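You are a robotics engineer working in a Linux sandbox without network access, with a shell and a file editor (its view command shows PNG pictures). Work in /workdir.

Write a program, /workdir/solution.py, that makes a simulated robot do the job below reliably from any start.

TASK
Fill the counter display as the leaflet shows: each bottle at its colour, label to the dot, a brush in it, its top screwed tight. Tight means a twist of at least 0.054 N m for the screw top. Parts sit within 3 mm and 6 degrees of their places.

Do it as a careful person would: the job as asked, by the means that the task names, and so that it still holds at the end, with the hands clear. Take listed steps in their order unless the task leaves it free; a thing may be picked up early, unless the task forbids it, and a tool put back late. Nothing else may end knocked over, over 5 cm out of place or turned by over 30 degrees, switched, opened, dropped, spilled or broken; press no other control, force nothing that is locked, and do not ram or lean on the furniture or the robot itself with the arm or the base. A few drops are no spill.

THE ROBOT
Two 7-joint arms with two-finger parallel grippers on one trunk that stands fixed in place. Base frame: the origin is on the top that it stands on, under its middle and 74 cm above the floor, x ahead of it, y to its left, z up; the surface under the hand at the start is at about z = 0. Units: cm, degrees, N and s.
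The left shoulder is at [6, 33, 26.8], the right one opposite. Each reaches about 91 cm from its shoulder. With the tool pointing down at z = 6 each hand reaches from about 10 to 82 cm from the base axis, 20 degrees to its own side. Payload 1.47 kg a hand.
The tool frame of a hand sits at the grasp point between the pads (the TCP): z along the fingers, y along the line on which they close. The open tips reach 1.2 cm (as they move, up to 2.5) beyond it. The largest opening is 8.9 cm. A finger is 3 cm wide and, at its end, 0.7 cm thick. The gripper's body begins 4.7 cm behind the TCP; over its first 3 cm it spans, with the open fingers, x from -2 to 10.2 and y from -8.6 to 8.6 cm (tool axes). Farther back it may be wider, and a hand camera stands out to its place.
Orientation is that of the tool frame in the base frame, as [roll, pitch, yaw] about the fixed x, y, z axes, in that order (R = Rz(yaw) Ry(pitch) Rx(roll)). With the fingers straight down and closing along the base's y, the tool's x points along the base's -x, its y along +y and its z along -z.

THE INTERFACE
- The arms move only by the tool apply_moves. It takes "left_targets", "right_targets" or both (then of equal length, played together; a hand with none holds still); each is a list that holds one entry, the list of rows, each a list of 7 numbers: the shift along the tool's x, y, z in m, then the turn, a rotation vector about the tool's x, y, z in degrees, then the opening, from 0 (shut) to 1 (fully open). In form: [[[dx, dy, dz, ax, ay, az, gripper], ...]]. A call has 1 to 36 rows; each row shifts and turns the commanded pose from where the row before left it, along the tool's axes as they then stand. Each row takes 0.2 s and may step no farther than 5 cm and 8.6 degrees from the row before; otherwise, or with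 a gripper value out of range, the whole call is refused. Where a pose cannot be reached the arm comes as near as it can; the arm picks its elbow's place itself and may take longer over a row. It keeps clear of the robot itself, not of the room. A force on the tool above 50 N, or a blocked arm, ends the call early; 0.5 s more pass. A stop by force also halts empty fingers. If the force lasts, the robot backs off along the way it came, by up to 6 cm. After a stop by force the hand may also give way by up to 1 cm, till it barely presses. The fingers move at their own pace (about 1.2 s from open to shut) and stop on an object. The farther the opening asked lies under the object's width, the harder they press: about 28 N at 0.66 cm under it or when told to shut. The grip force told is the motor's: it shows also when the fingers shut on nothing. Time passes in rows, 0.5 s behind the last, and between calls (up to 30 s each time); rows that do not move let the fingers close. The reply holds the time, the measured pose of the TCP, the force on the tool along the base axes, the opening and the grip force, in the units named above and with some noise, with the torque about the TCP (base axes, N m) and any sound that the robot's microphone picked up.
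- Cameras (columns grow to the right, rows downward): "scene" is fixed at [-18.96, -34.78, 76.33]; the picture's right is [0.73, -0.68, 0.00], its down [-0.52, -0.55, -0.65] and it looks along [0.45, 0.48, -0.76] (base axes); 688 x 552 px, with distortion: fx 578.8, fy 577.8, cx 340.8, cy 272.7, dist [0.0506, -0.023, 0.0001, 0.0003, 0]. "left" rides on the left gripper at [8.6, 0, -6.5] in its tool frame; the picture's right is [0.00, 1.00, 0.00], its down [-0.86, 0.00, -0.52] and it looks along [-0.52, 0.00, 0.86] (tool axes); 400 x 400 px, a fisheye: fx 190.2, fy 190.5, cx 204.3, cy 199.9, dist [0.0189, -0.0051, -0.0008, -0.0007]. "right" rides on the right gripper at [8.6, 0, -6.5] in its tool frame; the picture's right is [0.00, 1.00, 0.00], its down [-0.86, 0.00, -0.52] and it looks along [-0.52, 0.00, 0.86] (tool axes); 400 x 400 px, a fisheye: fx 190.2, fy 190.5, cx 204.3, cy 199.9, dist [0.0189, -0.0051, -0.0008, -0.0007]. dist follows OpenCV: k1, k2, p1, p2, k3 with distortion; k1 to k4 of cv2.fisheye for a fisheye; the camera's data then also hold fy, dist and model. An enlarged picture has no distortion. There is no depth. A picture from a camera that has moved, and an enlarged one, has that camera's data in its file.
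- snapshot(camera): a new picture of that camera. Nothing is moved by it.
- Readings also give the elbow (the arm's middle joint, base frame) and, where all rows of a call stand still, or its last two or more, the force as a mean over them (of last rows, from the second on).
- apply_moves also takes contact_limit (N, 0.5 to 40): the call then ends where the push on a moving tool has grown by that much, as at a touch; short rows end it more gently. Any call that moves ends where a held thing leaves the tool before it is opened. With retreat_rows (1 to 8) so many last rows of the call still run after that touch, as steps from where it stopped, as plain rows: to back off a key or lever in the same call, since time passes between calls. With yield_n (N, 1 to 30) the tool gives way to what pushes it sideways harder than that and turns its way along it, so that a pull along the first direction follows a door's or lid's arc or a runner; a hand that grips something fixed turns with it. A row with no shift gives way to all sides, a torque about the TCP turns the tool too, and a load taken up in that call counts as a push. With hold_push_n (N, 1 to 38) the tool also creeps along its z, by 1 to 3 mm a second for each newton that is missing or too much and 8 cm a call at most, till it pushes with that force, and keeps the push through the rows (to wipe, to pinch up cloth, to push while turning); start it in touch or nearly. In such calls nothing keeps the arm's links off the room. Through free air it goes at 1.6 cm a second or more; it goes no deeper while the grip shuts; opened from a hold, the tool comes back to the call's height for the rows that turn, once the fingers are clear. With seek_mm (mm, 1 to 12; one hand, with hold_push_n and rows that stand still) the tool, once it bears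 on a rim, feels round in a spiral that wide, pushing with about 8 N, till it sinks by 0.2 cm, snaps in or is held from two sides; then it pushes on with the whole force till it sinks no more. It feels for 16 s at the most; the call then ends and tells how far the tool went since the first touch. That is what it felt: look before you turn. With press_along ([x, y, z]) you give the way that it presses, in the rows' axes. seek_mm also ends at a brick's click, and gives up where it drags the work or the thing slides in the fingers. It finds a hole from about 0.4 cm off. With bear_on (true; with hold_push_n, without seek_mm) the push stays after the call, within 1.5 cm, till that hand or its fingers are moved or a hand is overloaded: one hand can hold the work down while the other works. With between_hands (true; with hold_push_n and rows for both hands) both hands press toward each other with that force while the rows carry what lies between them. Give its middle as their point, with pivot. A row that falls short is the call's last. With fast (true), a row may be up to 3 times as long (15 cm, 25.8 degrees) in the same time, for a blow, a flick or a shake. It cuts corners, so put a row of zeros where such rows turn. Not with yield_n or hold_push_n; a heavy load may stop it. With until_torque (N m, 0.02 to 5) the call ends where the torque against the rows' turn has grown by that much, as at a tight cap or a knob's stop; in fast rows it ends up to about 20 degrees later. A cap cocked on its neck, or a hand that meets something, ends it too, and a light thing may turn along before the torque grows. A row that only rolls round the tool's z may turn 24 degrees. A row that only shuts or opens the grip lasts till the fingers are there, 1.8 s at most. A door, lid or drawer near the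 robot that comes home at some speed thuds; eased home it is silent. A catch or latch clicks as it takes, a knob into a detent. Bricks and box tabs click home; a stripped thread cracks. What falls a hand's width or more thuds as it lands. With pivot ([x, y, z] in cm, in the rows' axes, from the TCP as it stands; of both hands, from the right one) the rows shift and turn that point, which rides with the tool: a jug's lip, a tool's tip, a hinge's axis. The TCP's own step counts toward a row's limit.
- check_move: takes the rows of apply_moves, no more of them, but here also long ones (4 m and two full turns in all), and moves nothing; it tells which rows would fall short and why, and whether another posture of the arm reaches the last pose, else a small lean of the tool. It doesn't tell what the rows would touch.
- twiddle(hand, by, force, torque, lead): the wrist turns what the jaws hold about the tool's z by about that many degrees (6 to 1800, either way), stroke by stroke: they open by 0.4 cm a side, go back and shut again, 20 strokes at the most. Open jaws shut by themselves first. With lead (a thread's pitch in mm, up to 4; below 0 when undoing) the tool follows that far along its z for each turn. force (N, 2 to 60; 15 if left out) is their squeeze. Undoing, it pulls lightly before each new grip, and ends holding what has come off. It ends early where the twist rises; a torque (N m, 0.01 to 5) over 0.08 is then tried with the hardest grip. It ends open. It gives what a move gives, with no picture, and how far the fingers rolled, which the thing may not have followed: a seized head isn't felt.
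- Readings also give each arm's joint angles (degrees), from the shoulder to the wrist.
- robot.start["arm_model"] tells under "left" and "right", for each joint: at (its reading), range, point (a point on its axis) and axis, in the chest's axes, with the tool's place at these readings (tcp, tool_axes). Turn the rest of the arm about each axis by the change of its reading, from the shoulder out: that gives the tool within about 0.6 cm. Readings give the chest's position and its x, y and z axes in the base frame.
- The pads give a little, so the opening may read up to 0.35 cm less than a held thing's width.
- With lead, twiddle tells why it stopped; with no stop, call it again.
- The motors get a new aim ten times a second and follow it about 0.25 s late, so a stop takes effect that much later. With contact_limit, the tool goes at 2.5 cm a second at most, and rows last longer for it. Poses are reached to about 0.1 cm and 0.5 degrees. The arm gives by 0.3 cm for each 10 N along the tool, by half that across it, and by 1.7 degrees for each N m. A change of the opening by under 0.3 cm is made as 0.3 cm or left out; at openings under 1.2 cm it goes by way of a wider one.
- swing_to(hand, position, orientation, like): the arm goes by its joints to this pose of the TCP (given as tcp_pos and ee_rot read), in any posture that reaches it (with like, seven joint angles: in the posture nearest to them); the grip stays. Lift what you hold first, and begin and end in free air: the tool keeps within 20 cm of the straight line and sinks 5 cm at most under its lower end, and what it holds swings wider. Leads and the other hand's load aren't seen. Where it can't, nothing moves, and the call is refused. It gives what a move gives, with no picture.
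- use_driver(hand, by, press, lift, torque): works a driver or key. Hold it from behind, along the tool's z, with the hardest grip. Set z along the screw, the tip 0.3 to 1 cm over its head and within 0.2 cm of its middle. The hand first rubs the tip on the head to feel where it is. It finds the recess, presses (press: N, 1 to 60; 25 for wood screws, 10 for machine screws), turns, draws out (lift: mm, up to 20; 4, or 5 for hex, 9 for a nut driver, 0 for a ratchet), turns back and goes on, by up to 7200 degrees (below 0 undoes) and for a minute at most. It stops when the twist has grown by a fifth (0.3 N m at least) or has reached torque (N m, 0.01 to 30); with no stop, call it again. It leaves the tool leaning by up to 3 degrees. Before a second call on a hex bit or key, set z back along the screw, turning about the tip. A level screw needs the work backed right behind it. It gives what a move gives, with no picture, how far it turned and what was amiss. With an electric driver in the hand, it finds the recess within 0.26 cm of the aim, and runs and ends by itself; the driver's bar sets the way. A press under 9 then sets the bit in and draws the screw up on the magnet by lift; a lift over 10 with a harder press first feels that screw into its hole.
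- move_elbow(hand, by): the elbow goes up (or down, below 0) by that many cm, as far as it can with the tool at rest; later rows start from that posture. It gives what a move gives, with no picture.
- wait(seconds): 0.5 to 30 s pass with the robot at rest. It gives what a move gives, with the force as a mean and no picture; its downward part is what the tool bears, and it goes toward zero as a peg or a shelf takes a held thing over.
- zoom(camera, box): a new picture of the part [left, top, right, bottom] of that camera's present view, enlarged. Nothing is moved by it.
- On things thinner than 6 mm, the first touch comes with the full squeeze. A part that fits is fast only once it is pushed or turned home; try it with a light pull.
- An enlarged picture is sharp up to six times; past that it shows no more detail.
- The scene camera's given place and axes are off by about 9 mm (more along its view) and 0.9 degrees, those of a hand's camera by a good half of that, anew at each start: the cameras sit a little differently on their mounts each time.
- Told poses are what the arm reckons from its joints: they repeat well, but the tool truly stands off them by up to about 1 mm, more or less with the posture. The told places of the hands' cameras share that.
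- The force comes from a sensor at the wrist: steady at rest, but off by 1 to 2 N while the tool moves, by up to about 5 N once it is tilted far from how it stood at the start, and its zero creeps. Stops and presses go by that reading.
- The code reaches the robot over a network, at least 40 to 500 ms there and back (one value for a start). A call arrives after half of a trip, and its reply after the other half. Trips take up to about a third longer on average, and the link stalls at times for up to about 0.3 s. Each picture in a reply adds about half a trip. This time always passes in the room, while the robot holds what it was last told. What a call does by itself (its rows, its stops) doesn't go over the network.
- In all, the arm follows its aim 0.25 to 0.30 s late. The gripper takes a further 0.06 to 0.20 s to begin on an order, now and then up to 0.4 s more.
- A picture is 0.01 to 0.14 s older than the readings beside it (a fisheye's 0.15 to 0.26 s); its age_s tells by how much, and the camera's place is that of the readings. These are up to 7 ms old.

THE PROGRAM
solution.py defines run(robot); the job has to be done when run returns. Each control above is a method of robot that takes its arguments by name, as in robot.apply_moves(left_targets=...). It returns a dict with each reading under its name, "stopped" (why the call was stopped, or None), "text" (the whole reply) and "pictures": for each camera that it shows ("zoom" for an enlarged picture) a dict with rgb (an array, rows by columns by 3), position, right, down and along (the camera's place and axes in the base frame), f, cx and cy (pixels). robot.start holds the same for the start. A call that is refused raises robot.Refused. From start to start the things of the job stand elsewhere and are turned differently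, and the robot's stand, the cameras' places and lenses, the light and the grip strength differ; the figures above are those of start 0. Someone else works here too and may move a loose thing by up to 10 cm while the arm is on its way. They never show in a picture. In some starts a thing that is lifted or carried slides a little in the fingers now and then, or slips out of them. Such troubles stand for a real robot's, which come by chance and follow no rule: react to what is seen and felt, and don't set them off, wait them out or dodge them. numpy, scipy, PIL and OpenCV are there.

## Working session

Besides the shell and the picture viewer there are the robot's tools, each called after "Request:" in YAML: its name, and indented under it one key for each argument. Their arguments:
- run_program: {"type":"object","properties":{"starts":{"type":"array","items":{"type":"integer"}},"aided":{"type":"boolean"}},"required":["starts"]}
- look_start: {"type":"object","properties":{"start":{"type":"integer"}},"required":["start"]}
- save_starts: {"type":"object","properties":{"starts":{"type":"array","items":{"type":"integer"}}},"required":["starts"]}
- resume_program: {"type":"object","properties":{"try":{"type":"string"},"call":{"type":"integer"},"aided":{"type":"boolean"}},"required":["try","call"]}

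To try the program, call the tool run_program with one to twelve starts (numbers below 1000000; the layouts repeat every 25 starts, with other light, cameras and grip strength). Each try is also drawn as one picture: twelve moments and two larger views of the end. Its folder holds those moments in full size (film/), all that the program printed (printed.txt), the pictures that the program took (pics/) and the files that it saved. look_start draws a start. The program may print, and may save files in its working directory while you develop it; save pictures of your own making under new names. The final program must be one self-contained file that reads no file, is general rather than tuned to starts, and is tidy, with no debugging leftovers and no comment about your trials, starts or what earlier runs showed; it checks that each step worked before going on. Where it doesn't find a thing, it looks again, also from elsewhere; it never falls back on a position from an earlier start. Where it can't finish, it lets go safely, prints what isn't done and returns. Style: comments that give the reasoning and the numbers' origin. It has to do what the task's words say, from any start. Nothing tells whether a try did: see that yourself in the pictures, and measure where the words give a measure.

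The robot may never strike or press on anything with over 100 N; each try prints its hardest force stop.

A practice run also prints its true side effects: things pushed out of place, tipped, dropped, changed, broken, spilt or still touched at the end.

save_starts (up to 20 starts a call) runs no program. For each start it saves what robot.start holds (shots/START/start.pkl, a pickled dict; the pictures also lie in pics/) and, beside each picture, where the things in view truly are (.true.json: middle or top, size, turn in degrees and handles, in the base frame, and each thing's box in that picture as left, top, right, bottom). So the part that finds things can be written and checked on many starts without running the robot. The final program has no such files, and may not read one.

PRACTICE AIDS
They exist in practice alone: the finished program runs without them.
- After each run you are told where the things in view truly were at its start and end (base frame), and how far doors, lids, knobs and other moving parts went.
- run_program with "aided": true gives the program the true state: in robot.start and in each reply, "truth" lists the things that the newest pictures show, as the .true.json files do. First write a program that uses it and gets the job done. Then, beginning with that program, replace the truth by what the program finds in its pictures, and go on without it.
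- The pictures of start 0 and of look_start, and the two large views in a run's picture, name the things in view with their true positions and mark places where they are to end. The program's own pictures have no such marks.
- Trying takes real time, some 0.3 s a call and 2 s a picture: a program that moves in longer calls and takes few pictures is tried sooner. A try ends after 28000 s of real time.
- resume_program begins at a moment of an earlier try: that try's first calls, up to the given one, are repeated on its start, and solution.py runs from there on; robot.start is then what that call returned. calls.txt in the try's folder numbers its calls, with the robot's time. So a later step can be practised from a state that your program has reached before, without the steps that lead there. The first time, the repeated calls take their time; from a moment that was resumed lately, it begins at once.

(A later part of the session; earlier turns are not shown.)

```bash
cd /workdir; cat src/30_arm.py; cat dev/xlib.py; cat dev/pic.py; cat dev/t5.py; cat dev/mont.py
```

```text
# ======================================================================================
# The arms' shape and reach
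# ======================================================================================

# Link lengths of arm_model with all joints at zero. The joints turn about z, y, z, y, z,
# y, z; the left arm is the mirror image of the right one.
UPPER_ARM = vec(5.25, 0, 29.3)
FOREARM = vec(-7.75, 0, 34.25)
WRIST_TO_TCP = vec(-7.6, 0, 24.68)
TOOL_AT_ZERO = np.diag([-1.0, -1.0, 1.0])
FULL_OPENING = 8.88

# Balls (x, y, z, radius) that cover the links, read off side views of the arm. Links 1
# to 3 count from the shoulder, link 4 from the elbow, links 5 and 6 from the wrist.
LINK_BALLS = {
    1: [(0, -1.5, -11, 4.7), (0, -5, -5, 4.0), (0, -5, 0, 4.7), (0, 1, 0, 4.7)],
    2: [(0, 8.5, 0, 4.7), (0, 8.5, 7, 4.3), (0, 4, 12, 4.7), (0, 0, 16, 4.6)],
    3: [(1, -1.5, 22, 4.5), (5.25, -5, 29.3, 4.3), (5.25, 1, 29.3, 4.3)],
    4: [(0, 7, 0, 4.3), (-3.5, 5, 7, 4.2), (-7.75, 0, 13, 4.2)],
    5: [(0, 0, -16, 4.0), (0, -2.5, -10.5, 3.6), (0, -6, -5, 3.0), (0, -5.5, 0, 3.8)],
    6: [(0, 0, 0, 3.9), (-7.6, 0, -0.8, 3.9), (-4, 0, 2.5, 3.9), (-7.6, 0, 5, 3.9)],
}
BALL_LINK = np.array([link for link, balls in LINK_BALLS.items() for _ in balls])
BALLS = np.array([ball for balls in LINK_BALLS.values() for ball in balls], float)

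# The gripper's body, its camera and the box on its back, in the tool frame.
BODY_BALLS = np.array(
    [(0, y, -6.6, 2.5) for y in (-3, 0, 3)] + [(0, y, -10, 3.2) for y in (-2.2, 2.2)]
    + [(0, y, -14.5, 3.9) for y in (-1, 1)]
    + [(9.3, 0, -8.1, 2.3), (5.5, 0, -11.3, 1.2), (-4.5, 0, -10, 2.3)], float)
FINGER_BALLS = 28   # so many of hand_balls() belong to the fingers


def tip_reach(opening):
    """How far the tips stand beyond the TCP: they swing on links of 5.5 cm."""
    return np.sqrt(5.5 ** 2 - (opening / 2 - 0.85) ** 2) - 3.0


def hand_balls(opening):
    """Balls that cover the hand: pads (3.1 by 0.7 cm), the bars behind them, the links."""
    tip, y = tip_reach(opening), opening / 2
    finger = [(x, y + 0.35, tip - back, 0.36)
              for x in (-1.2, 0, 1.2) for back in (0.36, 1.7, 3.2)]
    finger += [(0, y + 0.7, tip - 1.6, 0.8), (0, y + 0.7, tip - 3.0, 0.8),
               (0, y + 1.2, tip - 4.6, 1.5), (0, y + 3.0, tip - 5.9, 1.0),
               (0, 5.0 + 0.62 * y, -3.6 - 0.7 * y, 1.0)]
    finger = np.array(finger, float)
    return np.vstack([finger, finger * (1, -1, 1, 1), BODY_BALLS])


class Kinematics:
    """Forward and inverse kinematics of one arm, on arrays of postures in degrees."""

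    def __init__(self, start, side):
        model = start["arm_model"][side]
        self.shoulder = vec(*start["chest position"]) + model["point"][0]
        self.range = np.array(model["range"], float)
        self.mirror = np.diag([1.0, -1.0 if side == "left" else 1.0, 1.0])

    def forward(self, q):
        """The TCP's places, the tool's axes and the middles of the links' balls."""
        R, origin, middles = np.eye(3), np.zeros((len(q), 3)), []
        for link, axis in enumerate("zyzyzyz", start=1):
            if link in (4, 5):
                origin = origin + R @ (UPPER_ARM if link == 4 else FOREARM)
            if link == 7:
                origin = origin + R @ WRIST_TO_TCP
            R = R @ rot(axis, q[:, link - 1])
            middles.append(origin[:, None] + BALLS[BALL_LINK == link, :3] @ R.swapaxes(1, 2))
        return (origin @ self.mirror + self.shoulder,
                self.mirror @ R @ TOOL_AT_ZERO @ self.mirror,
                np.concatenate(middles, axis=1) @ self.mirror + self.shoulder)

    def pose(self, q):
        p, R, _ = self.forward(q[None])
        return Pose(p[0], R[0])

    def inverse(self, pose):
        """Postures for a pose, always in the same order; NaN where one doesn't exist.

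        The spare joint is spent on the side of the tool to which the wrist stands off.
        That fixes the wrist and so the elbow's angle; the forearm has to be square to
        the sixth axis, which leaves two swivels, each with two shoulder postures.
        """
        p = self.mirror @ (pose.p - self.shoulder)
        R7 = self.mirror @ pose.R @ self.mirror @ TOOL_AT_ZERO
        q7 = wrap(np.arange(0.0, 360.0, 6.0) - heading(-p @ R7))
        R6 = R7 @ rot("z", -q7)
        wrist = p - R6 @ WRIST_TO_TCP
        a, b = norm(UPPER_ARM), norm(FOREARM)
        with np.errstate(invalid="ignore"):
            q4 = np.degrees(np.arccos(UPPER_ARM @ FOREARM / (a * b))
                            + np.arccos((norm(wrist) ** 2 - a * a - b * b) / (2 * a * b)))
            bend = rot("y", q4)
            line0 = unit(UPPER_ARM + bend @ FOREARM)
            across0 = np.cross([0.0, 1.0, 0.0], line0)
            line, axis6 = unit(wrist), R6[:, :, 1]
            lean = np.sum(line * axis6, axis=1)
            square = axis6 - lean[:, None] * line
            share = (-lean * np.sum(bend[:, :, 2] * line0, axis=1)
                     / (np.sum(bend[:, :, 2] * across0, axis=1) * norm(square)))[:, None]
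            rest = np.sqrt(1 - share ** 2) * np.cross(unit(square), line)
        frame0 = np.stack([line0, across0, np.cross(line0, across0)], axis=1)
        postures = []
        for across in (share * unit(square) + rest, share * unit(square) - rest):
            R3 = np.stack([line, across, np.cross(line, across)], axis=2) @ frame0
            R56 = (R3 @ bend).swapaxes(1, 2) @ R6
            q5 = np.degrees(np.arctan2(-R56[:, 0, 1], R56[:, 1, 1]))
            q6 = wrap(np.degrees(np.arctan2(-R56[:, 2, 0], R56[:, 2, 2])) - 40) + 40
            for s in (1, -1):
                q1 = np.degrees(np.arctan2(s * R3[:, 1, 2], s * R3[:, 0, 2]))
                q2 = s * np.degrees(np.arccos(np.clip(R3[:, 2, 2], -1, 1)))
                q3 = np.degrees(np.arctan2(s * R3[:, 2, 1], -s * R3[:, 2, 0]))
                postures.append(np.stack([q1, q2, q3, q4, q5, q6, q7], axis=1))
        return np.concatenate(postures)

    def slack(self, q):
        """Degrees left to the nearest joint limit; negative for a posture that is NaN."""
        left = np.minimum(q - self.range[:, 0], self.range[:, 1] - q)
        return np.nan_to_num(left, nan=-1.0).min(axis=-1)


import numpy as np, pickle, cv2, time
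from scipy.spatial.transform import Rotation as Rot
A=np.array
def pose(r,h): return A(r[h+'_tcp_pos'],float), Rot.from_euler('xyz',r[h+'_ee_rot'],degrees=True).as_matrix()
def down(yaw,tilt=0):
    # yaw: direction of the tool's x (camera side); tilt>0 lifts the camera
    return Rot.from_euler('z',yaw,degrees=True).as_matrix()@np.diag([1.,-1,-1])@Rot.from_euler('y',tilt,degrees=True).as_matrix()
class X:
    def __init__(s,robot):
        s.robot=robot; s.r=robot.start; s.g={h:min(1,s.r[h+'_gripper_width']/8.88) for h in('left','right')}; s.log=[]
    def upd(s,r):
        if 'left_tcp_pos' in r: s.r=r
        return r
    def show(s,h,tag=''):
        r=s.r; print(tag,'t',r['time'],r[h+'_tcp_pos'],r[h+'_ee_rot'],'F',r[h+'_wrist_force'],'T',r[h+'_ft_torque'],'w',r[h+'_gripper_width'],r[h+'_finger_force'],r['stopped'],[l for l in r['text'].split('\n') if not l.startswith(('left_','right_','chest','time','head','left joints','right joints'))])
    def rows(s,h,p,R,step=4,ang=8,frm=None):
        p0,R0=frm or pose(s.r,h); p=A(p,float); R=R0 if R is None else R
        rv=Rot.from_matrix(R0.T@R).as_rotvec()
        n=int(max(1,np.ceil(np.linalg.norm(p-p0)/step),np.ceil(np.degrees(np.linalg.norm(rv))/ang)))
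        out=[]
        for i in range(n):
            Ri=R0@Rot.from_rotvec(rv*i/n).as_matrix()
            out.append([*(Ri.T@(p-p0)/n/100),*np.degrees(rv/n),s.g[h]])
        return [[float(v) for v in o] for o in out]
    def move(s,h,p,R=None,step=4,ang=8,**k):
        rows=s.rows(h,p,R,step,ang)
        for i in range(0,len(rows),36):
            r=s.upd(s.robot.apply_moves(**{h+'_targets':[rows[i:i+36]]},**k))
            if r['stopped']: break
        return r
    def grip(s,h,w):
        s.g[h]=float(np.clip(w/8.88,0,1)); return s.upd(s.robot.apply_moves(**{h+'_targets':[[[0,0,0,0,0,0,s.g[h]]]]}))
    def swing(s,h,p,R,**k):
        return s.upd(s.robot.swing_to(hand=h,position=[float(v) for v in p],orientation=[float(v) for v in Rot.from_matrix(R).as_euler('xyz',degrees=True)],**k))
    def snap(s,h,tag=''):
        r=s.robot.snapshot(camera=h); s.log.append((tag,h,r['pictures'][h],{k:v for k,v in s.r.items() if k!='pictures'},r.get('truth'))); return r
    def zoom(s,h,box,tag=''):
        r=s.robot.zoom(camera=h,box=[int(round(b)) for b in box]); s.log.append((tag,h,r['pictures']['zoom'],{k:v for k,v in s.r.items() if k!='pictures'},r.get('truth'))); return r
    def zoomat(s,h,P,half=32,tag=''):
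        p,R=pose(s.r,h); c=p+R@A([8.6,0,-6.5]); d=R.T@(A(P,float)-c)
        v=A([d[1],d@A([-.857,0,-.515]),d@A([-.515,0,.857])]); rr=np.hypot(v[0],v[1]); th=np.arctan2(rr,v[2])
        u=A([202,200])+190*th*v[:2]/max(rr,1e-9)
        u=np.clip(u,half,400-half)
        return s.zoom(h,[u[0]-half,u[1]-half,u[0]+half,u[1]+half],tag)
    def save(s,n='log.pkl'): pickle.dump(s.log,open(n,'wb'))
def things(r,name):
    t=r['truth']; t=t['things'] if isinstance(t,dict) else t
    return [x for x in t if x['name']==name]

def go(x,h,p,R=None,step=4,ang=8,still=1,**k):
    """move with the commanded pose tracked"""
    if not hasattr(x,'cmd'): x.cmd={}
    frm=x.cmd.get(h) or pose(x.r,h); R=frm[1] if R is None else R
    rows=x.rows(h,p,R,step,ang,frm)+[[0,0,0,0,0,0,x.g[h]]]*still
    for i in range(0,len(rows),36):
        r=x.upd(x.robot.apply_moves(**{h+'_targets':[rows[i:i+36]]},**k))
        if r['stopped']: break
    x.cmd[h]=None if (r['stopped'] or 'hold_push_n' in k) else (A(p,float),R)
    return r
def sw(x,h,p,R,**k):
    if not hasattr(x,'cmd'): x.cmd={}
    x.swing(h,p,R,**k); x.cmd[h]=(A(p,float),R)
def held(x,h,tag,z=2,half=45):
    p,R=pose(x.r,h); return x.zoomat(h,p+R@A([0,0,z]),half,tag)
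def tr(r,name,near):
    t=sorted(things(r,name),key=lambda t:np.hypot(t['centre'][0]-near[0],t['centre'][1]-near[1]))
    if t: print('   TRUE',name,{k:v for k,v in t[0].items() if k not in('name','box','size')})
import numpy as np, cv2, pickle, glob
from scipy.spatial.transform import Rotation as Rot
from scipy.optimize import least_squares
from scipy import ndimage
A=np.array
class Pic:
    def __init__(s,d,fix=None):
        s.d=d; s.rgb=d['rgb']; s.c0=A(d['position'],float)
        M=A([d['right'],d['down'],d['along']],float).T; u,_,v=np.linalg.svd(M); s.R0=u@v
        s.f=A([d['f'],d.get('fy',d['f'])]); s.pp=A([d['cx'],d['cy']]); s.model=d.get('model'); s.k=d.get('dist')
        s.setfix(np.zeros(6) if fix is None else fix)
    def setfix(s,fix):
        s.c=s.c0+s.R0@fix[:3]; s.R=s.R0@Rot.from_rotvec(fix[3:6]).as_matrix()
    def pix(s,v):
        if s.model=='fisheye':
            r=np.hypot(v[...,0],v[...,1])+1e-12; t=np.arctan2(r,v[...,2]); k=s.k; t2=t*t
            q=v[...,:2]*(t*(1+t2*(k[0]+t2*(k[1]+t2*(k[2]+t2*k[3]))))/r)[...,None]
            q[t>1.5]=1e3
        else:
            q=v[...,:2]/np.maximum(v[...,2:],1e-6)
            if s.model=='radial':
                r2=np.minimum((q*q).sum(-1,keepdims=True),1.5); q=q*(1+s.k[0]*r2+s.k[1]*r2*r2)
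        return q*s.f+s.pp
    def proj(s,P): return s.pix((A(P,float)-s.c)@s.R)
    def sample(s,P,img=None):
        u=s.proj(P).astype(np.float32); img=s.rgb if img is None else img
        return cv2.remap(img,u[...,0],u[...,1],cv2.INTER_LINEAR)
    def top(s,c,z,half,res,yaw=0):
        g=np.arange(-half,half+1e-6,res); a=np.radians(yaw); ex=A([np.cos(a),np.sin(a),0]); ey=A([-np.sin(a),np.cos(a),0])
        P=A([c[0],c[1],z])+g[None,:,None]*ex-g[:,None,None]*ey
        return s.sample(P)
def load(n,name='log.pkl'): return pickle.load(open(glob.glob(f'/workdir/runs/{n:03d}_*')[0]+'/'+name,'rb'))
from pic import *
from scipy.spatial.transform import Rotation
exec(open('../src/10_geometry.py').read()); exec(open('../src/30_arm.py').read())
np.set_printoptions(precision=1,suppress=True,linewidth=200)
s=pickle.load(open('../shots/13/start.pkl','rb'))
for h in('left','right'):
    k=Kinematics(s,h); q=A(s[h+'_joint angles']); P=k.pose(q); print(P.p,s[h+'_tcp_pos'],Rotation.from_matrix(P.R).as_euler('xyz',degrees=True))
    Q=k.inverse(P); ok=k.slack(Q)>0; p,R,_=k.forward(Q[ok]); print(ok.sum(),abs(p-P.p).max(),abs(R-P.R).max(),q,Q[ok][norm(Q[ok]-q).argmin()])
def draw(p,r,s):
    im=p.rgb[:,:,::-1].copy(); k=2; im=cv2.resize(im,None,fx=k,fy=k)
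    for h in('left','right'):
        K=Kinematics(s,h); t,R,M=K.forward(A(r[h+'_joint angles'])[None]); H=hand_balls(r[h+'_gripper_width'])
        for c,rad in list(zip(M[0],BALLS[:,3]))+list(zip(H[:,:3]@R[0].T+t[0],H[:,3])):
            if (c-p.c)@p.R[:,2]<20: continue
            d=unit(c-p.c); a=unit(np.cross(d,[.1,.2,1])); b=np.cross(d,a); th=np.linspace(0,6.3,24)[:,None]
            cv2.polylines(im,[np.int32(k*p.proj(c+rad*(a*np.cos(th)+b*np.sin(th))))],True,(0,0,255) if h=='left' else (255,0,0))
    return im
ims=[]
for i in(12,21):
    s=pickle.load(open(f'../shots/{i}/start.pkl','rb')); ims.append(cv2.resize(draw(Pic(s['pictures']['scene']),s,s),None,fx=.62,fy=.62,interpolation=cv2.INTER_AREA))
L=load(10); fix=pickle.load(open('fix13_right.pkl','rb'))[:6]; e=[l for l in L if l[0]=='all'][1]
s=pickle.load(open('../shots/13/start.pkl','rb')); im=draw(Pic(e[2],fix),e[3],s)[::-1,::-1][230:730,100:500]
ims.append(cv2.resize(im,(547,ims[0].shape[0])))
cv2.imwrite('../view/a.png',np.hstack(ims))
L=load(6); M=[]
for tag,h,d,r,_ in L:
    R=Rot.from_euler('xyz',r[h+'_ee_rot'],degrees=True).as_matrix(); M.append(R.T@Pic(d).R)
m=np.mean(M,0); print(np.degrees(np.arctan2(-m[0,2],m[2,2])),m.round(4).tolist())
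import sys,glob,cv2,numpy as np
def mont(files,out,cols=4,size=400,labels=None):
    ims=[]
    for i,f in enumerate(files):
        im=cv2.imread(f) if isinstance(f,str) else f
        k=size/max(im.shape[:2]); im=cv2.resize(im,None,fx=k,fy=k,interpolation=cv2.INTER_CUBIC if k>1 else cv2.INTER_AREA)
        c=np.zeros((size,size,3),np.uint8); c[:im.shape[0],:im.shape[1]]=im[:size,:size]
        t=labels[i] if labels else (f.split('/')[-1][:-4] if isinstance(f,str) else str(i))
        cv2.putText(c,t,(4,16),0,.5,(0,255,255),1); ims.append(c)
    while len(ims)%cols: ims.append(np.zeros_like(ims[0]))
    cv2.imwrite(out,np.vstack([np.hstack(ims[i:i+cols]) for i in range(0,len(ims),cols)]))
if __name__=='__main__':
    d=sorted(glob.glob(f'/workdir/runs/{int(sys.argv[1]):03d}_*'))[0]
    fs=sorted(glob.glob(d+'/pics/*.png'),key=lambda f:int(f.split('/')[-1].split('_')[0])); fs=[f for f in fs if '/000_' not in f]
    a,b=(int(sys.argv[2]),int(sys.argv[3])) if len(sys.argv)>3 else (0,9999)
    fs=[f for f in fs if a<=int(f.split('/')[-1].split('_')[0])<=b]
    mont(fs,'/workdir/view/a.png',int(sys.argv[4]) if len(sys.argv)>4 else 4,int(sys.argv[5]) if len(sys.argv)>5 else 400)
```

```bash
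cd /workdir; cat dev/t1.py; cat dev/e5.py; ls dev; ls shots/0 shots/0/pics; cat shots/0/pics/*scene*.true.json | head -c 3000
```

```text
from pic import *
L=load(6)
for h in('right','left'):
    e=[l for l in L if l[1]==h][0]; p=Pic(e[2]); r=e[3]
    R=Rot.from_euler('xyz',r[h+'_ee_rot'],degrees=True).as_matrix(); print(h,R.T@(p.c-r[h+'_tcp_pos']),(R.T@p.R).T.round(3).tolist(),p.f,p.pp)
for i in range(0,25,2):
    s=pickle.load(open(f'/workdir/shots/{i}/start.pkl','rb'))
    o=[]
    for h in('right','left'):
        p=Pic(s['pictures'][h]); R=Rot.from_euler('xyz',s[h+'_ee_rot'],degrees=True).as_matrix(); o+=[(R.T@(p.c-s[h+'_tcp_pos'])).round(2),(R.T@p.R)[:,2].round(3),p.f[0],p.pp,p.rgb.shape[:2],p.model]
    print(i,*o)
def ring(p,c,z,rad):
    a=np.linspace(0,2*np.pi,48,endpoint=False); D=np.c_[np.cos(a),np.sin(a),0*a]
    g=p.rgb.min(2).astype(np.float32); c=A([c[0],c[1],z])
    for span in(.7,.3,.15):
        r=rad+np.arange(-span,span,.01)
        P=c+D[:,None]*r[None,:,None]; u=p.proj(P)
        if u.min()<1 or u.max()>398: return None
        v=ndimage.gaussian_filter1d(p.sample(P,g),3,axis=1,order=1)
        e=r[v.argmin(1)]; ok=np.ones(48,bool)
        for it in range(4):
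            M=np.c_[D[:,:2],np.ones(48)]; sol=np.linalg.lstsq(M[ok],e[ok],rcond=None)[0]; res=e-M@sol; ok=abs(res)<max(2*np.median(abs(res)),.02)
        c=c+[sol[0],sol[1],0]
    return c,sol[2],np.percentile(abs(res),85)
yaw=np.radians(-85); ex=A([np.cos(yaw),np.sin(yaw)]); ey=A([-np.sin(yaw),np.cos(yaw)])
obs=[]
for n,(tag,h,d,r,_) in enumerate(L):
    if 'model' in d: continue
    p=Pic(d); g=(p.top([23.2,-.6],2.2,16,.05,-85).min(2)).astype(np.float32)
    yy,xx=np.mgrid[-26:27,-26:27]*.05; rr=np.hypot(xx,yy); T=((rr>.75)&(rr<.95)).astype(np.float32)
    m=cv2.matchTemplate(g,T,cv2.TM_CCOEFF_NORMED)
    for k in range(6):
        x0=(k-2.5)*4.8; y0=-2.8; i,j=int((16-y0)/.05)-26,int((16+x0)/.05)-26
        w=m[i-24:i+25,j-24:j+25]; a,b=np.unravel_index(w.argmax(),w.shape)
        c=A([23.2,-.6])+ex*(x0+(b-24)*.05)+ey*(y0-(a-24)*.05)
        f=ring(p,c,2.2,.95)
        if f and f[2]<.03 and abs(f[1]-.95)<.15: obs.append((h,n,k,(f[0]-p.c)@p.R,f[1]))
print(len(obs),np.median([o[4] for o in obs]))
for h in('right','left'):
    O=[o for o in obs if o[0]==h]; pics={o[1]:Pic(L[o[1]][2]) for o in O}
    def res(x):
        for p in pics.values(): p.setfix(x[:6])
        e=A([np.cos(x[9]),np.sin(x[9]),0]); out=[]
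        for _,n,k,v,_ in O:
            P=x[6:9]+e*(k-2.5)*x[10]; p=pics[n]; w=(P-p.c)@p.R; out.append(w/np.linalg.norm(w)*np.linalg.norm(v)-v)
        return np.ravel(out)
    s=least_squares(res,[0,0,0,0,0,0,20.5,-.8,2.2,yaw,4.8])
    print(h,s.x[:3].round(3),np.degrees(s.x[3:6]).round(2),s.x[6:9].round(3),np.degrees(s.x[9]),s.x[10],'rms',np.sqrt((s.fun**2).reshape(-1,3).sum(1).mean()))
    pickle.dump(s.x,open(f'/workdir/dev/fix13_{h}.pkl','wb'))
    r=s.fun.reshape(-1,3)
    for n in pics: print(n,r[[o[1]==n for o in O]].mean(0).round(3),end=' ')
    print()
def run(robot):
    x=X(robot); t0=time.time()
    def aim(h,c,P,roll=0):
        al=A(P,float)-c; al/=np.linalg.norm(al); r=np.cross(al,[0,0,1.]); r=-r/np.linalg.norm(r); dn=np.cross(al,r)
        Rc=np.c_[r,dn,al]; M=A([[0,1,0],[-.856,0,-.517],[-.517,0,.856]]).T; u,_,v=np.linalg.svd(M); R=Rc@(u@v).T
        return A(c,float)-R@A([8.6,0,-6.45]),R
    for yaw in(180,270):
        (sw if yaw==180 else go)(x,'left',[30,25,22],down(yaw)); print(x.r['left_joint angles'])
        if yaw==180:
            p,R=aim('right',[30,-18,32],[30,25,36]); print(p); sw(x,'right',p,R); x.show('right'); print(x.r['right_joint angles'])
        for w in(8.88,3):
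            x.grip('left',w); go(x,'right',p,R); x.zoomat('right',[30,25,29],55,f'g{yaw}'); x.zoomat('right',[30,25,21.5],25,f'f{yaw}')
        x.zoomat('right',[30,25,45],75,f'w{yaw}'); x.snap('right','all')
    go(x,'left',[30,55,30],down(270))
    for c,P in [([28,-18,25],[0,0,10]),([35,0,25],[0,0,10]),([0,-17,30],[0,0,10]),([30,-5,35],[55,5,10]),([30,-30,35],[55,5,10]),([35,-20,35],[55,-35,10])]:
        p,R=aim('right',c,P)
        try: sw(x,'right',p,R)
        except robot.Refused as e: print(c,e); continue
        go(x,'right',p,R); x.snap('right','room'); x.zoomat('right',P,90,'room')
    x.save(); print(time.time()-t0)
e1.py
e2.py
e3.py
e4.py
e5.py
fix13_left.pkl
fix13_right.pkl
kin0.py
mont.py
pic.py
t1.py
t2.py
t3.py
t4.py
t5.py
xlib.py
shots/0:
pics
start.pkl

shots/0/pics:
000_left.json
000_left.png
000_left.true.json
000_right.json
000_right.png
000_right.true.json
000_scene.json
000_scene.png
000_scene.true.json
{"time_s": 0.0, "things": [{"name": "counter display", "centre": [27.2, 20.8, 1.1], "size": [32.0, 10.0, 2.2], "yaw": -135.0, "tilt": 0, "foot_top_z": [0.0, 2.2], "box": [285, 191, 352, 329]}, {"name": "square bottle", "centre": [25.1, 67.2, 2.5], "size": [2.8, 2.8, 4.9], "yaw": -108.0, "tilt": 0, "foot_top_z": [0.0, 4.9]}, {"name": "bottle brush insert", "centre": [19.5, -2.2, 3.4], "size": [1.2, 1.2, 5.2], "yaw": -57.0, "tilt": 0, "foot_top_z": [0.8, 6.0], "box": [380, 335, 388, 345]}, {"name": "square bottle", "centre": [0.6, -14.2, 2.5], "size": [2.8, 2.8, 4.9], "yaw": -24.0, "tilt": 0, "foot_top_z": [0.0, 4.9], "box": [333, 477, 360, 512]}, {"name": "bottle brush insert", "centre": [21.4, -5.2, 3.4], "size": [1.2, 1.2, 5.2], "yaw": -57.0, "tilt": 0, "foot_top_z": [0.8, 6.0], "box": [403, 339, 412, 350]}, {"name": "square bottle", "centre": [38.0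, 52.0, 2.5], "size": [2.8, 2.8, 4.9], "yaw": -110.0, "tilt": 0, "foot_top_z": [0.0, 4.9], "box": [254, 137, 271, 162]}, {"name": "bottle brush insert", "centre": [23.3, -8.1, 3.4], "size": [1.2, 1.2, 5.2], "yaw": -57.0, "tilt": 0, "foot_top_z": [0.8, 6.0], "box": [426, 344, 435, 355]}, {"name": "square bottle", "centre": [11.8, 56.5, 2.5], "size": [2.8, 2.8, 4.9], "yaw": -119.0, "tilt": 0, "foot_top_z": [0.0, 4.9]}, {"name": "bottle brush insert", "centre": [22.9, -0.1, 3.4], "size": [1.2, 1.2, 5.2], "yaw": -57.0, "tilt": 0, "foot_top_z": [0.8, 6.0], "box": [386, 315, 393, 325]}, {"name": "square bottle", "centre": [43.8, 57.1, 2.5], "size": [2.8, 2.8, 4.9], "yaw": 94.0, "tilt": 0, "foot_top_z": [0.0, 4.9], "box": [262, 117, 279, 141]}, {"name": "bottle brush insert", "centre": [24.8, -3.0, 3.4], "size": [1.2, 1.2, 5.2], "yaw": -57.0, "tilt": 0, "foot_top_z": [0.8, 6.0], "box": [408, 319, 416, 329]}, {"name": "square bottle", "centre": [17.6, -14.8, 2.5], "size": [2.8, 2.8, 4.9], "yaw": -111.0, "tilt": 0, "foot_top_z": [0.0, 4.9]}, {"name": "bottle brush insert", "centre": [26.6, -6.0, 3.4], "size": [1.2, 1.2, 5.2], "yaw": -57.0, "tilt": 0, "foot_top_z": [0.8, 6.0], "box": [430, 323, 439, 333]}, {"name": "header card", "centre": [37.8, -7.2, 6.1], "size": [16.0, 0.2, 11.0], "yaw": -87.0, "tilt": 1, "foot_top_z": [0.6, 11.6], "box": [444, 243, 541, 336]}, {"name": "screw top", "centre": [13.1, 43.3, 1.7], "size": [1.9, 1.9, 3.4], "yaw": -76.0, "tilt": 0, "foot_top_z": [0.0, 3.4]}, {"name": "screw top", "centre": [21.1, 50.8, 1.0], "size": [1.9, 1.9, 3.4], "yaw": 136.0, "tilt": 90, "foot_top_z": [0.0, 1.9], "box": [191, 187, 210, 197]}]}
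```

```bash
cd /workdir; ls runs/*/pics | head -150; cat runs/007_start13/printed.txt | head -60
```

```text
runs/002_start1/pics:
000_left.json
000_left.png
000_right.json
000_right.png
000_scene.json
000_scene.png

runs/004_start14/pics:
000_left.json
000_left.png
000_right.json
000_right.png
000_scene.json
000_scene.png
001_zoom.json
001_zoom.png
002_zoom.json
002_zoom.png
004_right.json
004_right.png
005_zoom.json
005_zoom.png
006_zoom.json
006_zoom.png
007_zoom.json
007_zoom.png
008_zoom.json
008_zoom.png
009_zoom.json
009_zoom.png

runs/005_start13/pics:
000_left.json
000_left.png
000_right.json
000_right.png
000_scene.json
000_scene.png
002_right.json
002_right.png
004_zoom.json
004_zoom.png
008_zoom.json
008_zoom.png
012_zoom.json
012_zoom.png
014_zoom.json
014_zoom.png
015_zoom.json
015_zoom.png
016_zoom.json
016_zoom.png
017_zoom.json
017_zoom.png
018_zoom.json
018_zoom.png
019_zoom.json
019_zoom.png
022_right.json
022_right.png
024_right.json
024_right.png
026_right.json
026_right.png

runs/006_start13/pics:
000_left.json
000_left.png
000_right.json
000_right.png
000_scene.json
000_scene.png
029_right.json
029_right.png
030_zoom.json
030_zoom.png
031_zoom.json
031_zoom.png
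035_right.json
035_right.png
036_zoom.json
036_zoom.png
037_zoom.json
037_zoom.png
041_right.json
041_right.png
042_zoom.json
042_zoom.png
043_zoom.json
043_zoom.png
046_right.json
046_right.png
047_zoom.json
047_zoom.png
049_zoom.json
049_zoom.png
053_right.json
053_right.png
054_zoom.json
054_zoom.png
055_zoom.json
055_zoom.png
059_right.json
059_right.png
060_zoom.json
060_zoom.png
061_zoom.json
061_zoom.png
064_right.json
064_right.png
066_zoom.json
066_zoom.png
067_zoom.json
067_zoom.png
070_right.json
070_right.png
072_zoom.json
072_zoom.png
073_zoom.json
073_zoom.png
078_left.json
078_left.png
079_zoom.json
079_zoom.png
080_zoom.json
080_zoom.png
083_left.json
083_left.png
084_zoom.json
084_zoom.png
085_zoom.json
085_zoom.png
089_left.json
089_left.png
090_zoom.json
090_zoom.png
091_zoom.json
091_zoom.png
095_left.json
095_left.png
096_zoom.json
096_zoom.png
097_zoom.json
097_zoom.png
100_left.json
100_left.png
101_zoom.json
101_zoom.png
103_zoom.json
down t 12.2 [25.06, -36.39, 4.49] [-180.0, -0.1, 157.0] F [-0.2, 0.0, 0.1] T [0.01, -0.03, -0.01] w 5.0 0.0 None []
grip t 14.8 [25.08, -36.38, 4.5] [-180.0, 0.0, 157.0] F [0.0, 0.0, 0.0] T [0.01, 0.0, -0.01] w 2.8 27.1 None []
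lift t 16.6 [25.06, -36.39, 14.04] [-180.0, -0.1, 157.0] F [0.0, 0.1, -0.4] T [-0.01, 0.0, -0.01] w 2.8 27.4 None []
   TRUE square bottle {'centre': [25.1, -36.4, 12.0], 'yaw': -23.0, 'tilt': 0, 'foot_top_z': [9.5, 14.4]}
hover t 20.9 [23.78, -8.12, 7.3] [-180.0, -0.1, 95.2] F [-0.1, -0.1, -0.4] T [0.02, -0.01, 0.0] w 2.8 27.9 None []
   TRUE square bottle {'centre': [23.8, -8.2, 5.3], 'yaw': -85.0, 'tilt': 0, 'foot_top_z': [2.8, 7.7]}
in t 24.7 [23.85, -8.08, 5.68] [-180.0, -0.1, 95.2] F [-0.3, 0.2, 0.2] T [-0.01, 0.01, -0.01] w 2.8 27.8 stopped in row 13 (right hand): the force on the tool changed by as much as was asked; the commanded pose now lies on the row's line, as far along as the tool got ["stopped in row 13 (right hand): the force on the tool changed by as much as was asked; the commanded pose now lies on the row's line, as far along as the tool got"]
   TRUE square bottle {'centre': [23.9, -8.2, 3.7], 'yaw': -85.0, 'tilt': 0, 'foot_top_z': [1.2, 6.1]}
open t 26.4 [23.85, -8.08, 5.68] [-180.0, -0.1, 95.2] F [0.0, 0.0, -0.1] T [-0.01, 0.0, 0.0] w 3.84 0.1 None []
   TRUE square bottle {'centre': [23.9, -8.2, 3.7], 'yaw': -85.0, 'tilt': 0, 'foot_top_z': [1.2, 6.1]}
down t 36.2 [22.4, -21.03, 7.66] [-180.0, 0.1, 170.8] F [0.0, -0.1, 0.1] T [0.02, 0.0, -0.01] w 2.64 0.2 None []
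grip t 38.6 [22.39, -21.03, 7.66] [-180.0, 0.1, 170.8] F [-0.2, -0.1, 0.3] T [0.01, -0.02, 0.0] w 1.2 24.8 None []
lift t 41.5 [22.4, -21.03, 15.15] [179.9, 0.1, 170.8] F [0.1, 0.1, 0.0] T [-0.02, 0.01, -0.01] w 1.2 24.9 None []
   TRUE bottle brush insert {'centre': [22.5, -21.1, 10.9], 'yaw': -99.0, 'tilt': 1, 'foot_top_z': [8.3, 13.5]}
hover t 44.7 [23.75, -8.16, 13.51] [-180.0, 0.1, -175.1] F [0.3, 0.0, 0.2] T [-0.01, 0.04, -0.01] w 1.2 24.1 None []
   TRUE bottle brush insert {'centre': [23.9, -8.2, 9.3], 'yaw': -85.0, 'tilt': 1, 'foot_top_z': [6.6, 11.9]}
in t 53.0 [23.76, -8.11, 8.74] [-180.0, 0.1, -175.1] F [0.0, 0.0, 0.2] T [0.0, 0.01, 0.0] w 1.2 24.7 stopped in row 34 (right hand): the force on the tool changed by as much as was asked; the commanded pose now lies on the row's line, as far along as the tool got ["stopped in row 34 (right hand): the force on the tool changed by as much as was asked; the commanded pose now lies on the row's line, as far along as the tool got"]
   TRUE bottle brush insert {'centre': [23.9, -8.1, 4.5], 'yaw': -85.0, 'tilt': 1, 'foot_top_z': [1.9, 7.1]}
open t 54.5 [23.76, -8.11, 8.73] [-180.0, 0.1, -175.1] F [0.0, -0.1, 0.1] T [0.01, 0.0, -0.01] w 2.56 0.1 None []
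   TRUE bottle brush insert {'centre': [23.9, -8.1, 4.5], 'yaw': -85.0, 'tilt': 0, 'foot_top_z': [1.9, 7.1]}
27.877381086349487
```

View /workdir/start0/pics/000_scene.png

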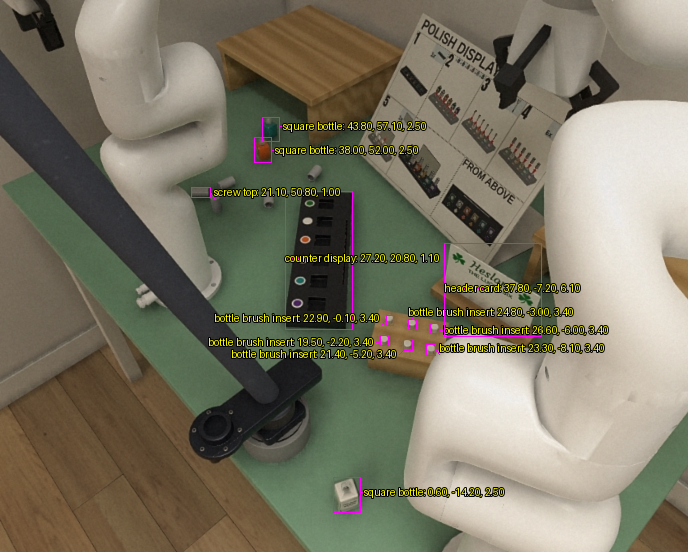

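```bash
cd /workdir; python3 dev/mont.py 6 29 73 6 300; cp view/a.png view/b.png; python3 dev/mont.py 5 0 30 5 360
```

```text
(no output)
```

View /workdir/view/b.png

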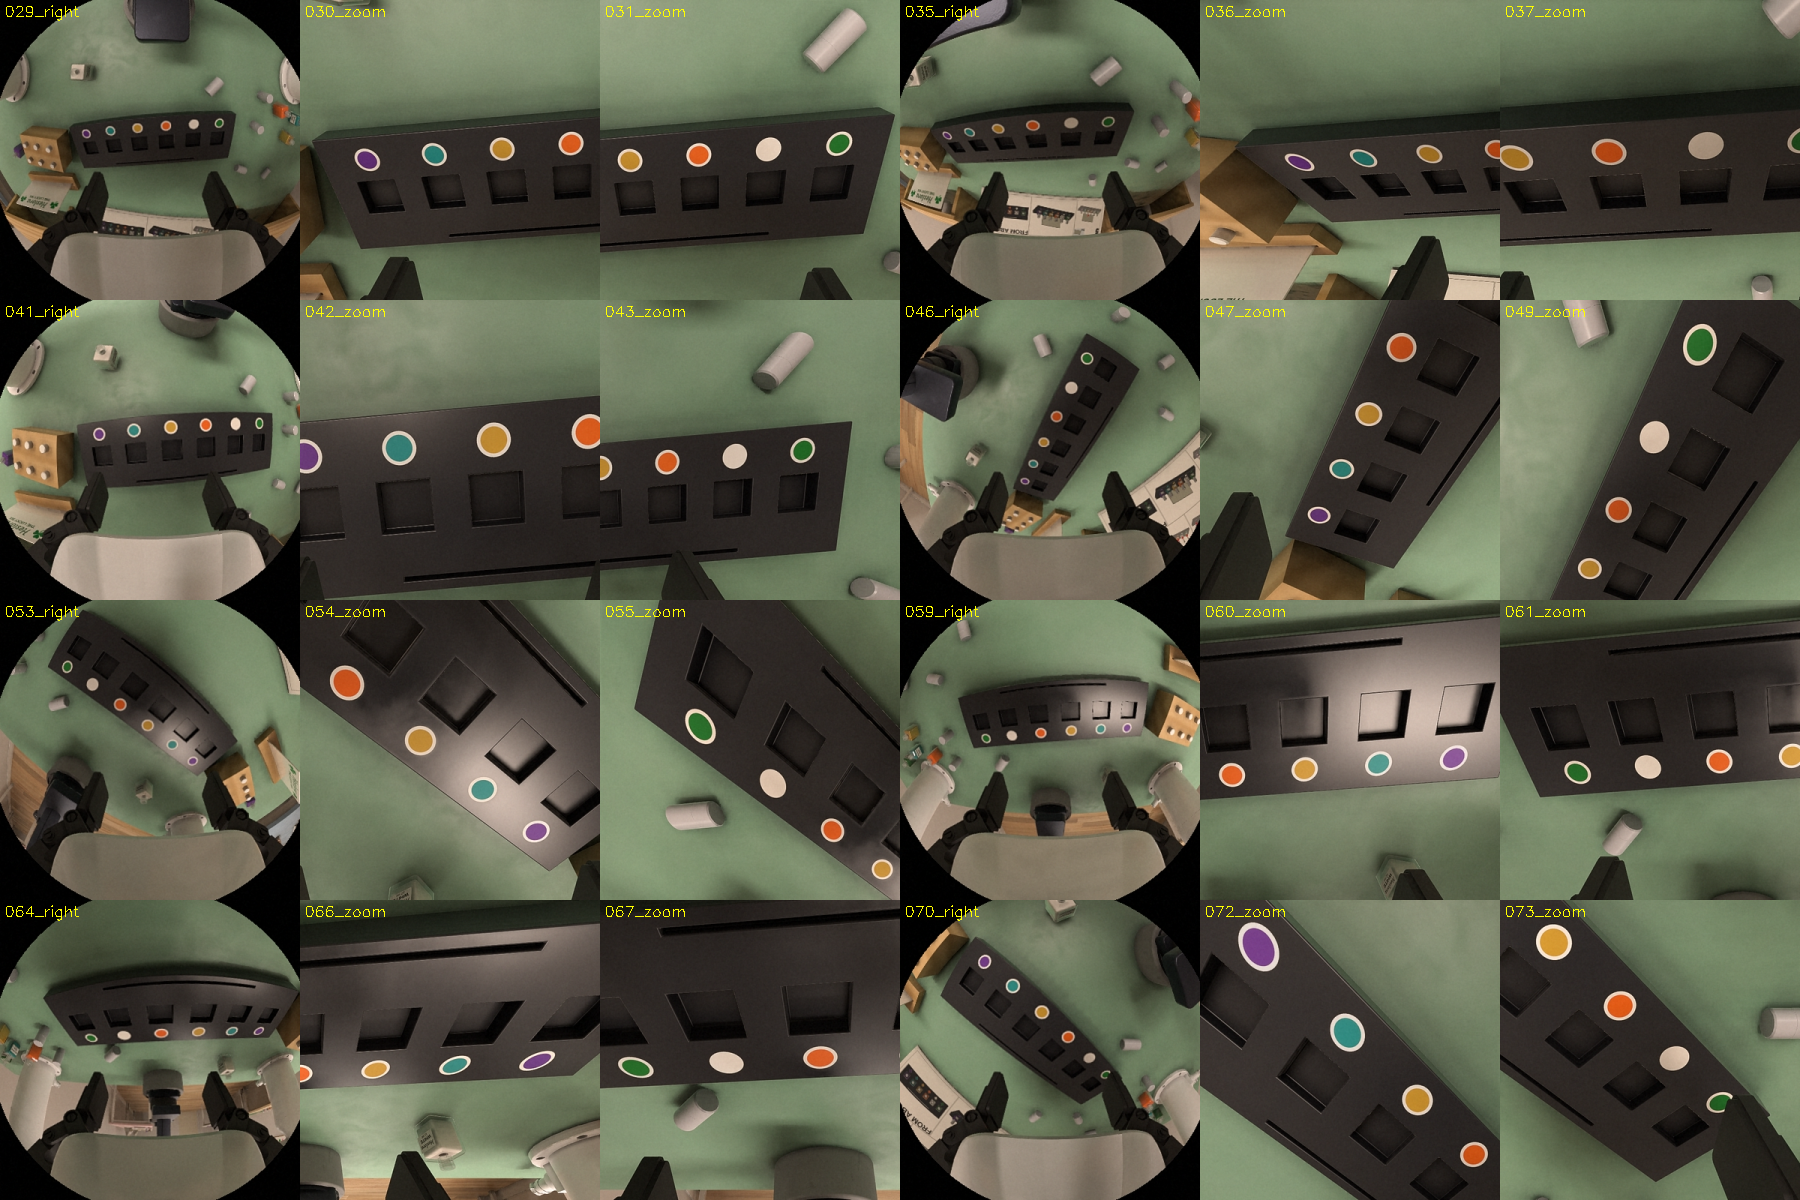

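View /workdir/view/a.png

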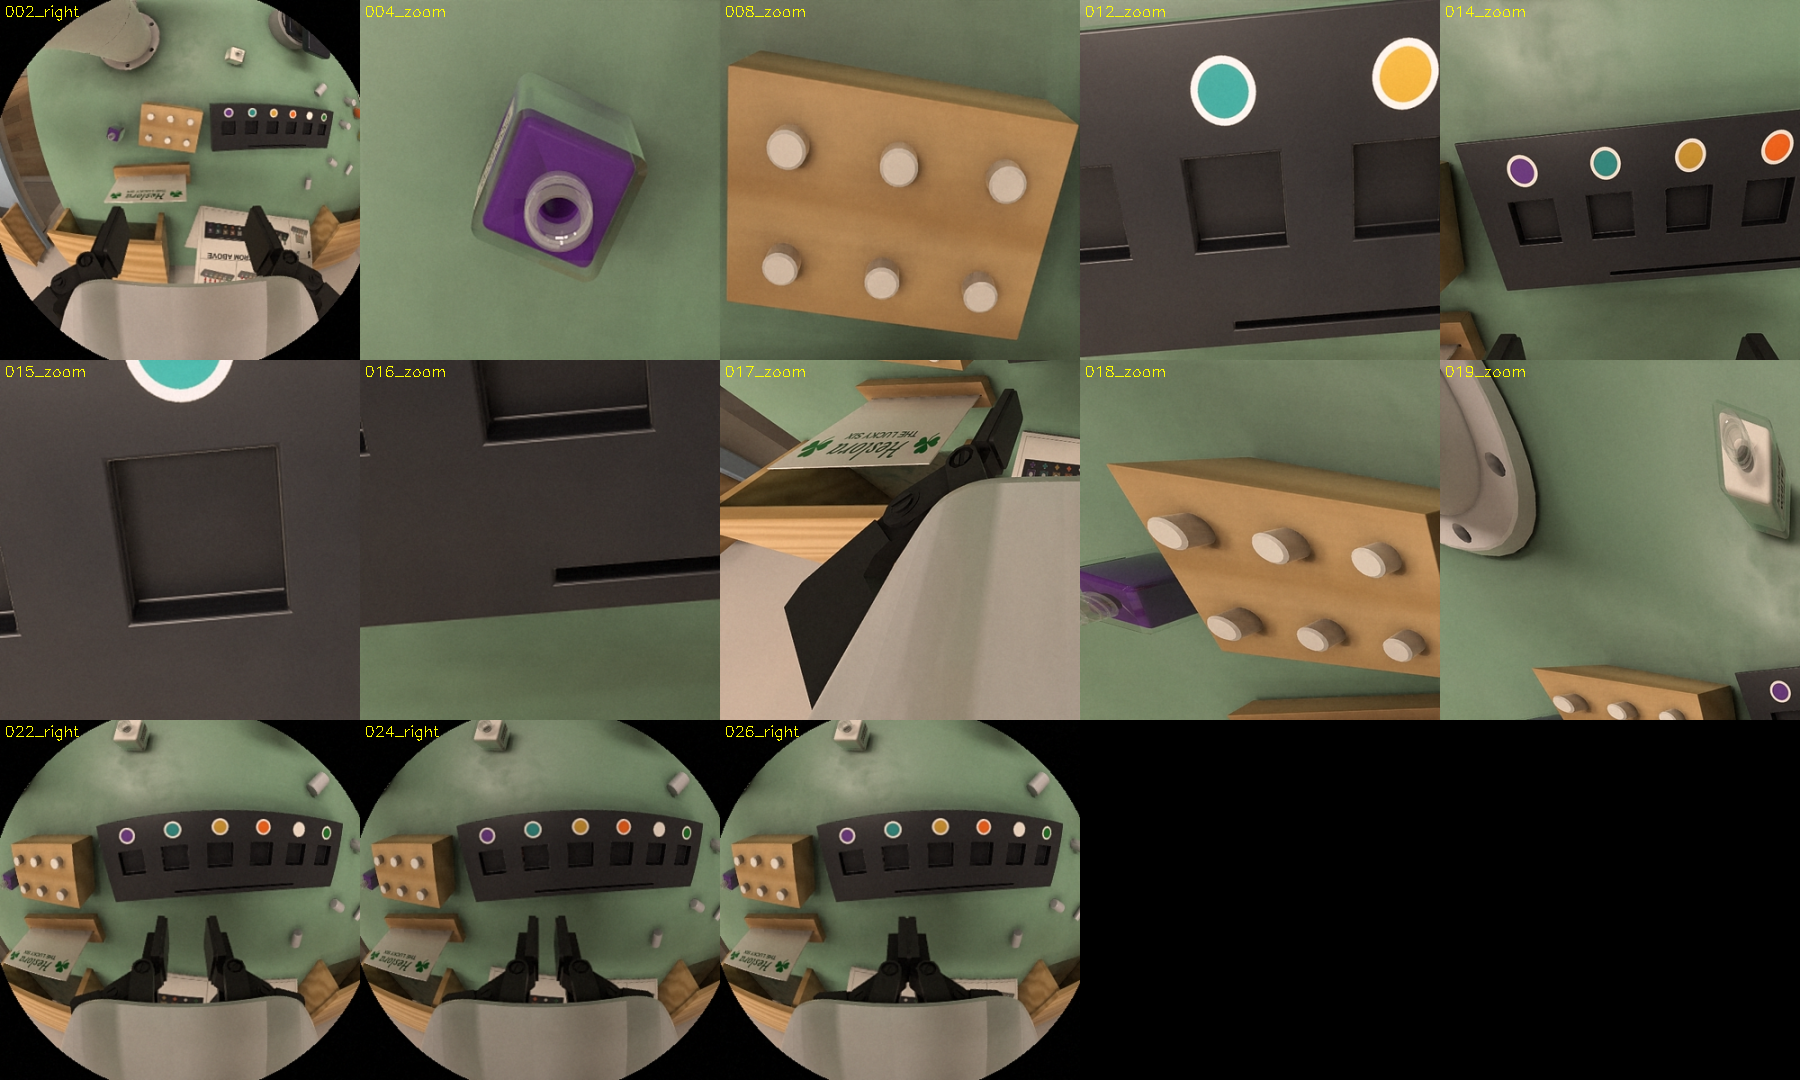

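```bash
cd /workdir; python3 - <<'E'
import re
s=open('src/30_arm.py').read()
s=s.replace("3: [(1, -1.5, 22, 4.5), (5.25, -5, 29.3, 4.3), (5.25, 1, 29.3, 4.3)],","3: [(1, 1.5, 22, 4.5), (5.25, 5, 29.3, 4.3), (5.25, -1, 29.3, 4.3)],")
s=s.replace("4: [(0, 7, 0, 4.3), (-3.5, 5, 7, 4.2), (-7.75, 0, 13, 4.2)],","4: [(0, -7, 0, 4.3), (-3.5, -5, 7, 4.2), (-7.75, 0, 13, 4.2)],")
s=s.replace("(0, -2.5, -10.5, 3.6), (0, -6, -5, 3.0), (0, -5.5, 0, 3.8)","(0, 2.5, -10.5, 3.6), (0, 6, -5, 3.0), (0, 5.5, 0, 3.8)")
open('src/30_arm.py','w').write(s)
E
cd dev; python3 t5.py
```

```text
[46.2  2.4 32.7] [46.21, 2.36, 32.71] [180.    0.1 180. ]
43 1.3500311979441904e-13 2.1681875045365118e-15 [  20.8    5.4   17.5   94.5   -1.7   80.3 -141.5] [  37.8    5.2   -0.6   94.5   -0.    80.3 -142.8]
[ 55.  -33.   21.6] [54.96, -33.02, 21.61] [-180.     0.1  180. ]
60 3.552713678800501e-14 1.0470411430235638e-15 [ 104.7  -38.6  -88.6  111.1  -40.4   74.4 -150.7] [ 104.8  -39.8  -88.1  111.   -41.5   75.1 -150. ]
31.134166289175855 [[-0.0016, -0.856, -0.517], [1.0, -0.0014, -0.0008], [0.0, -0.517, 0.856]]
```

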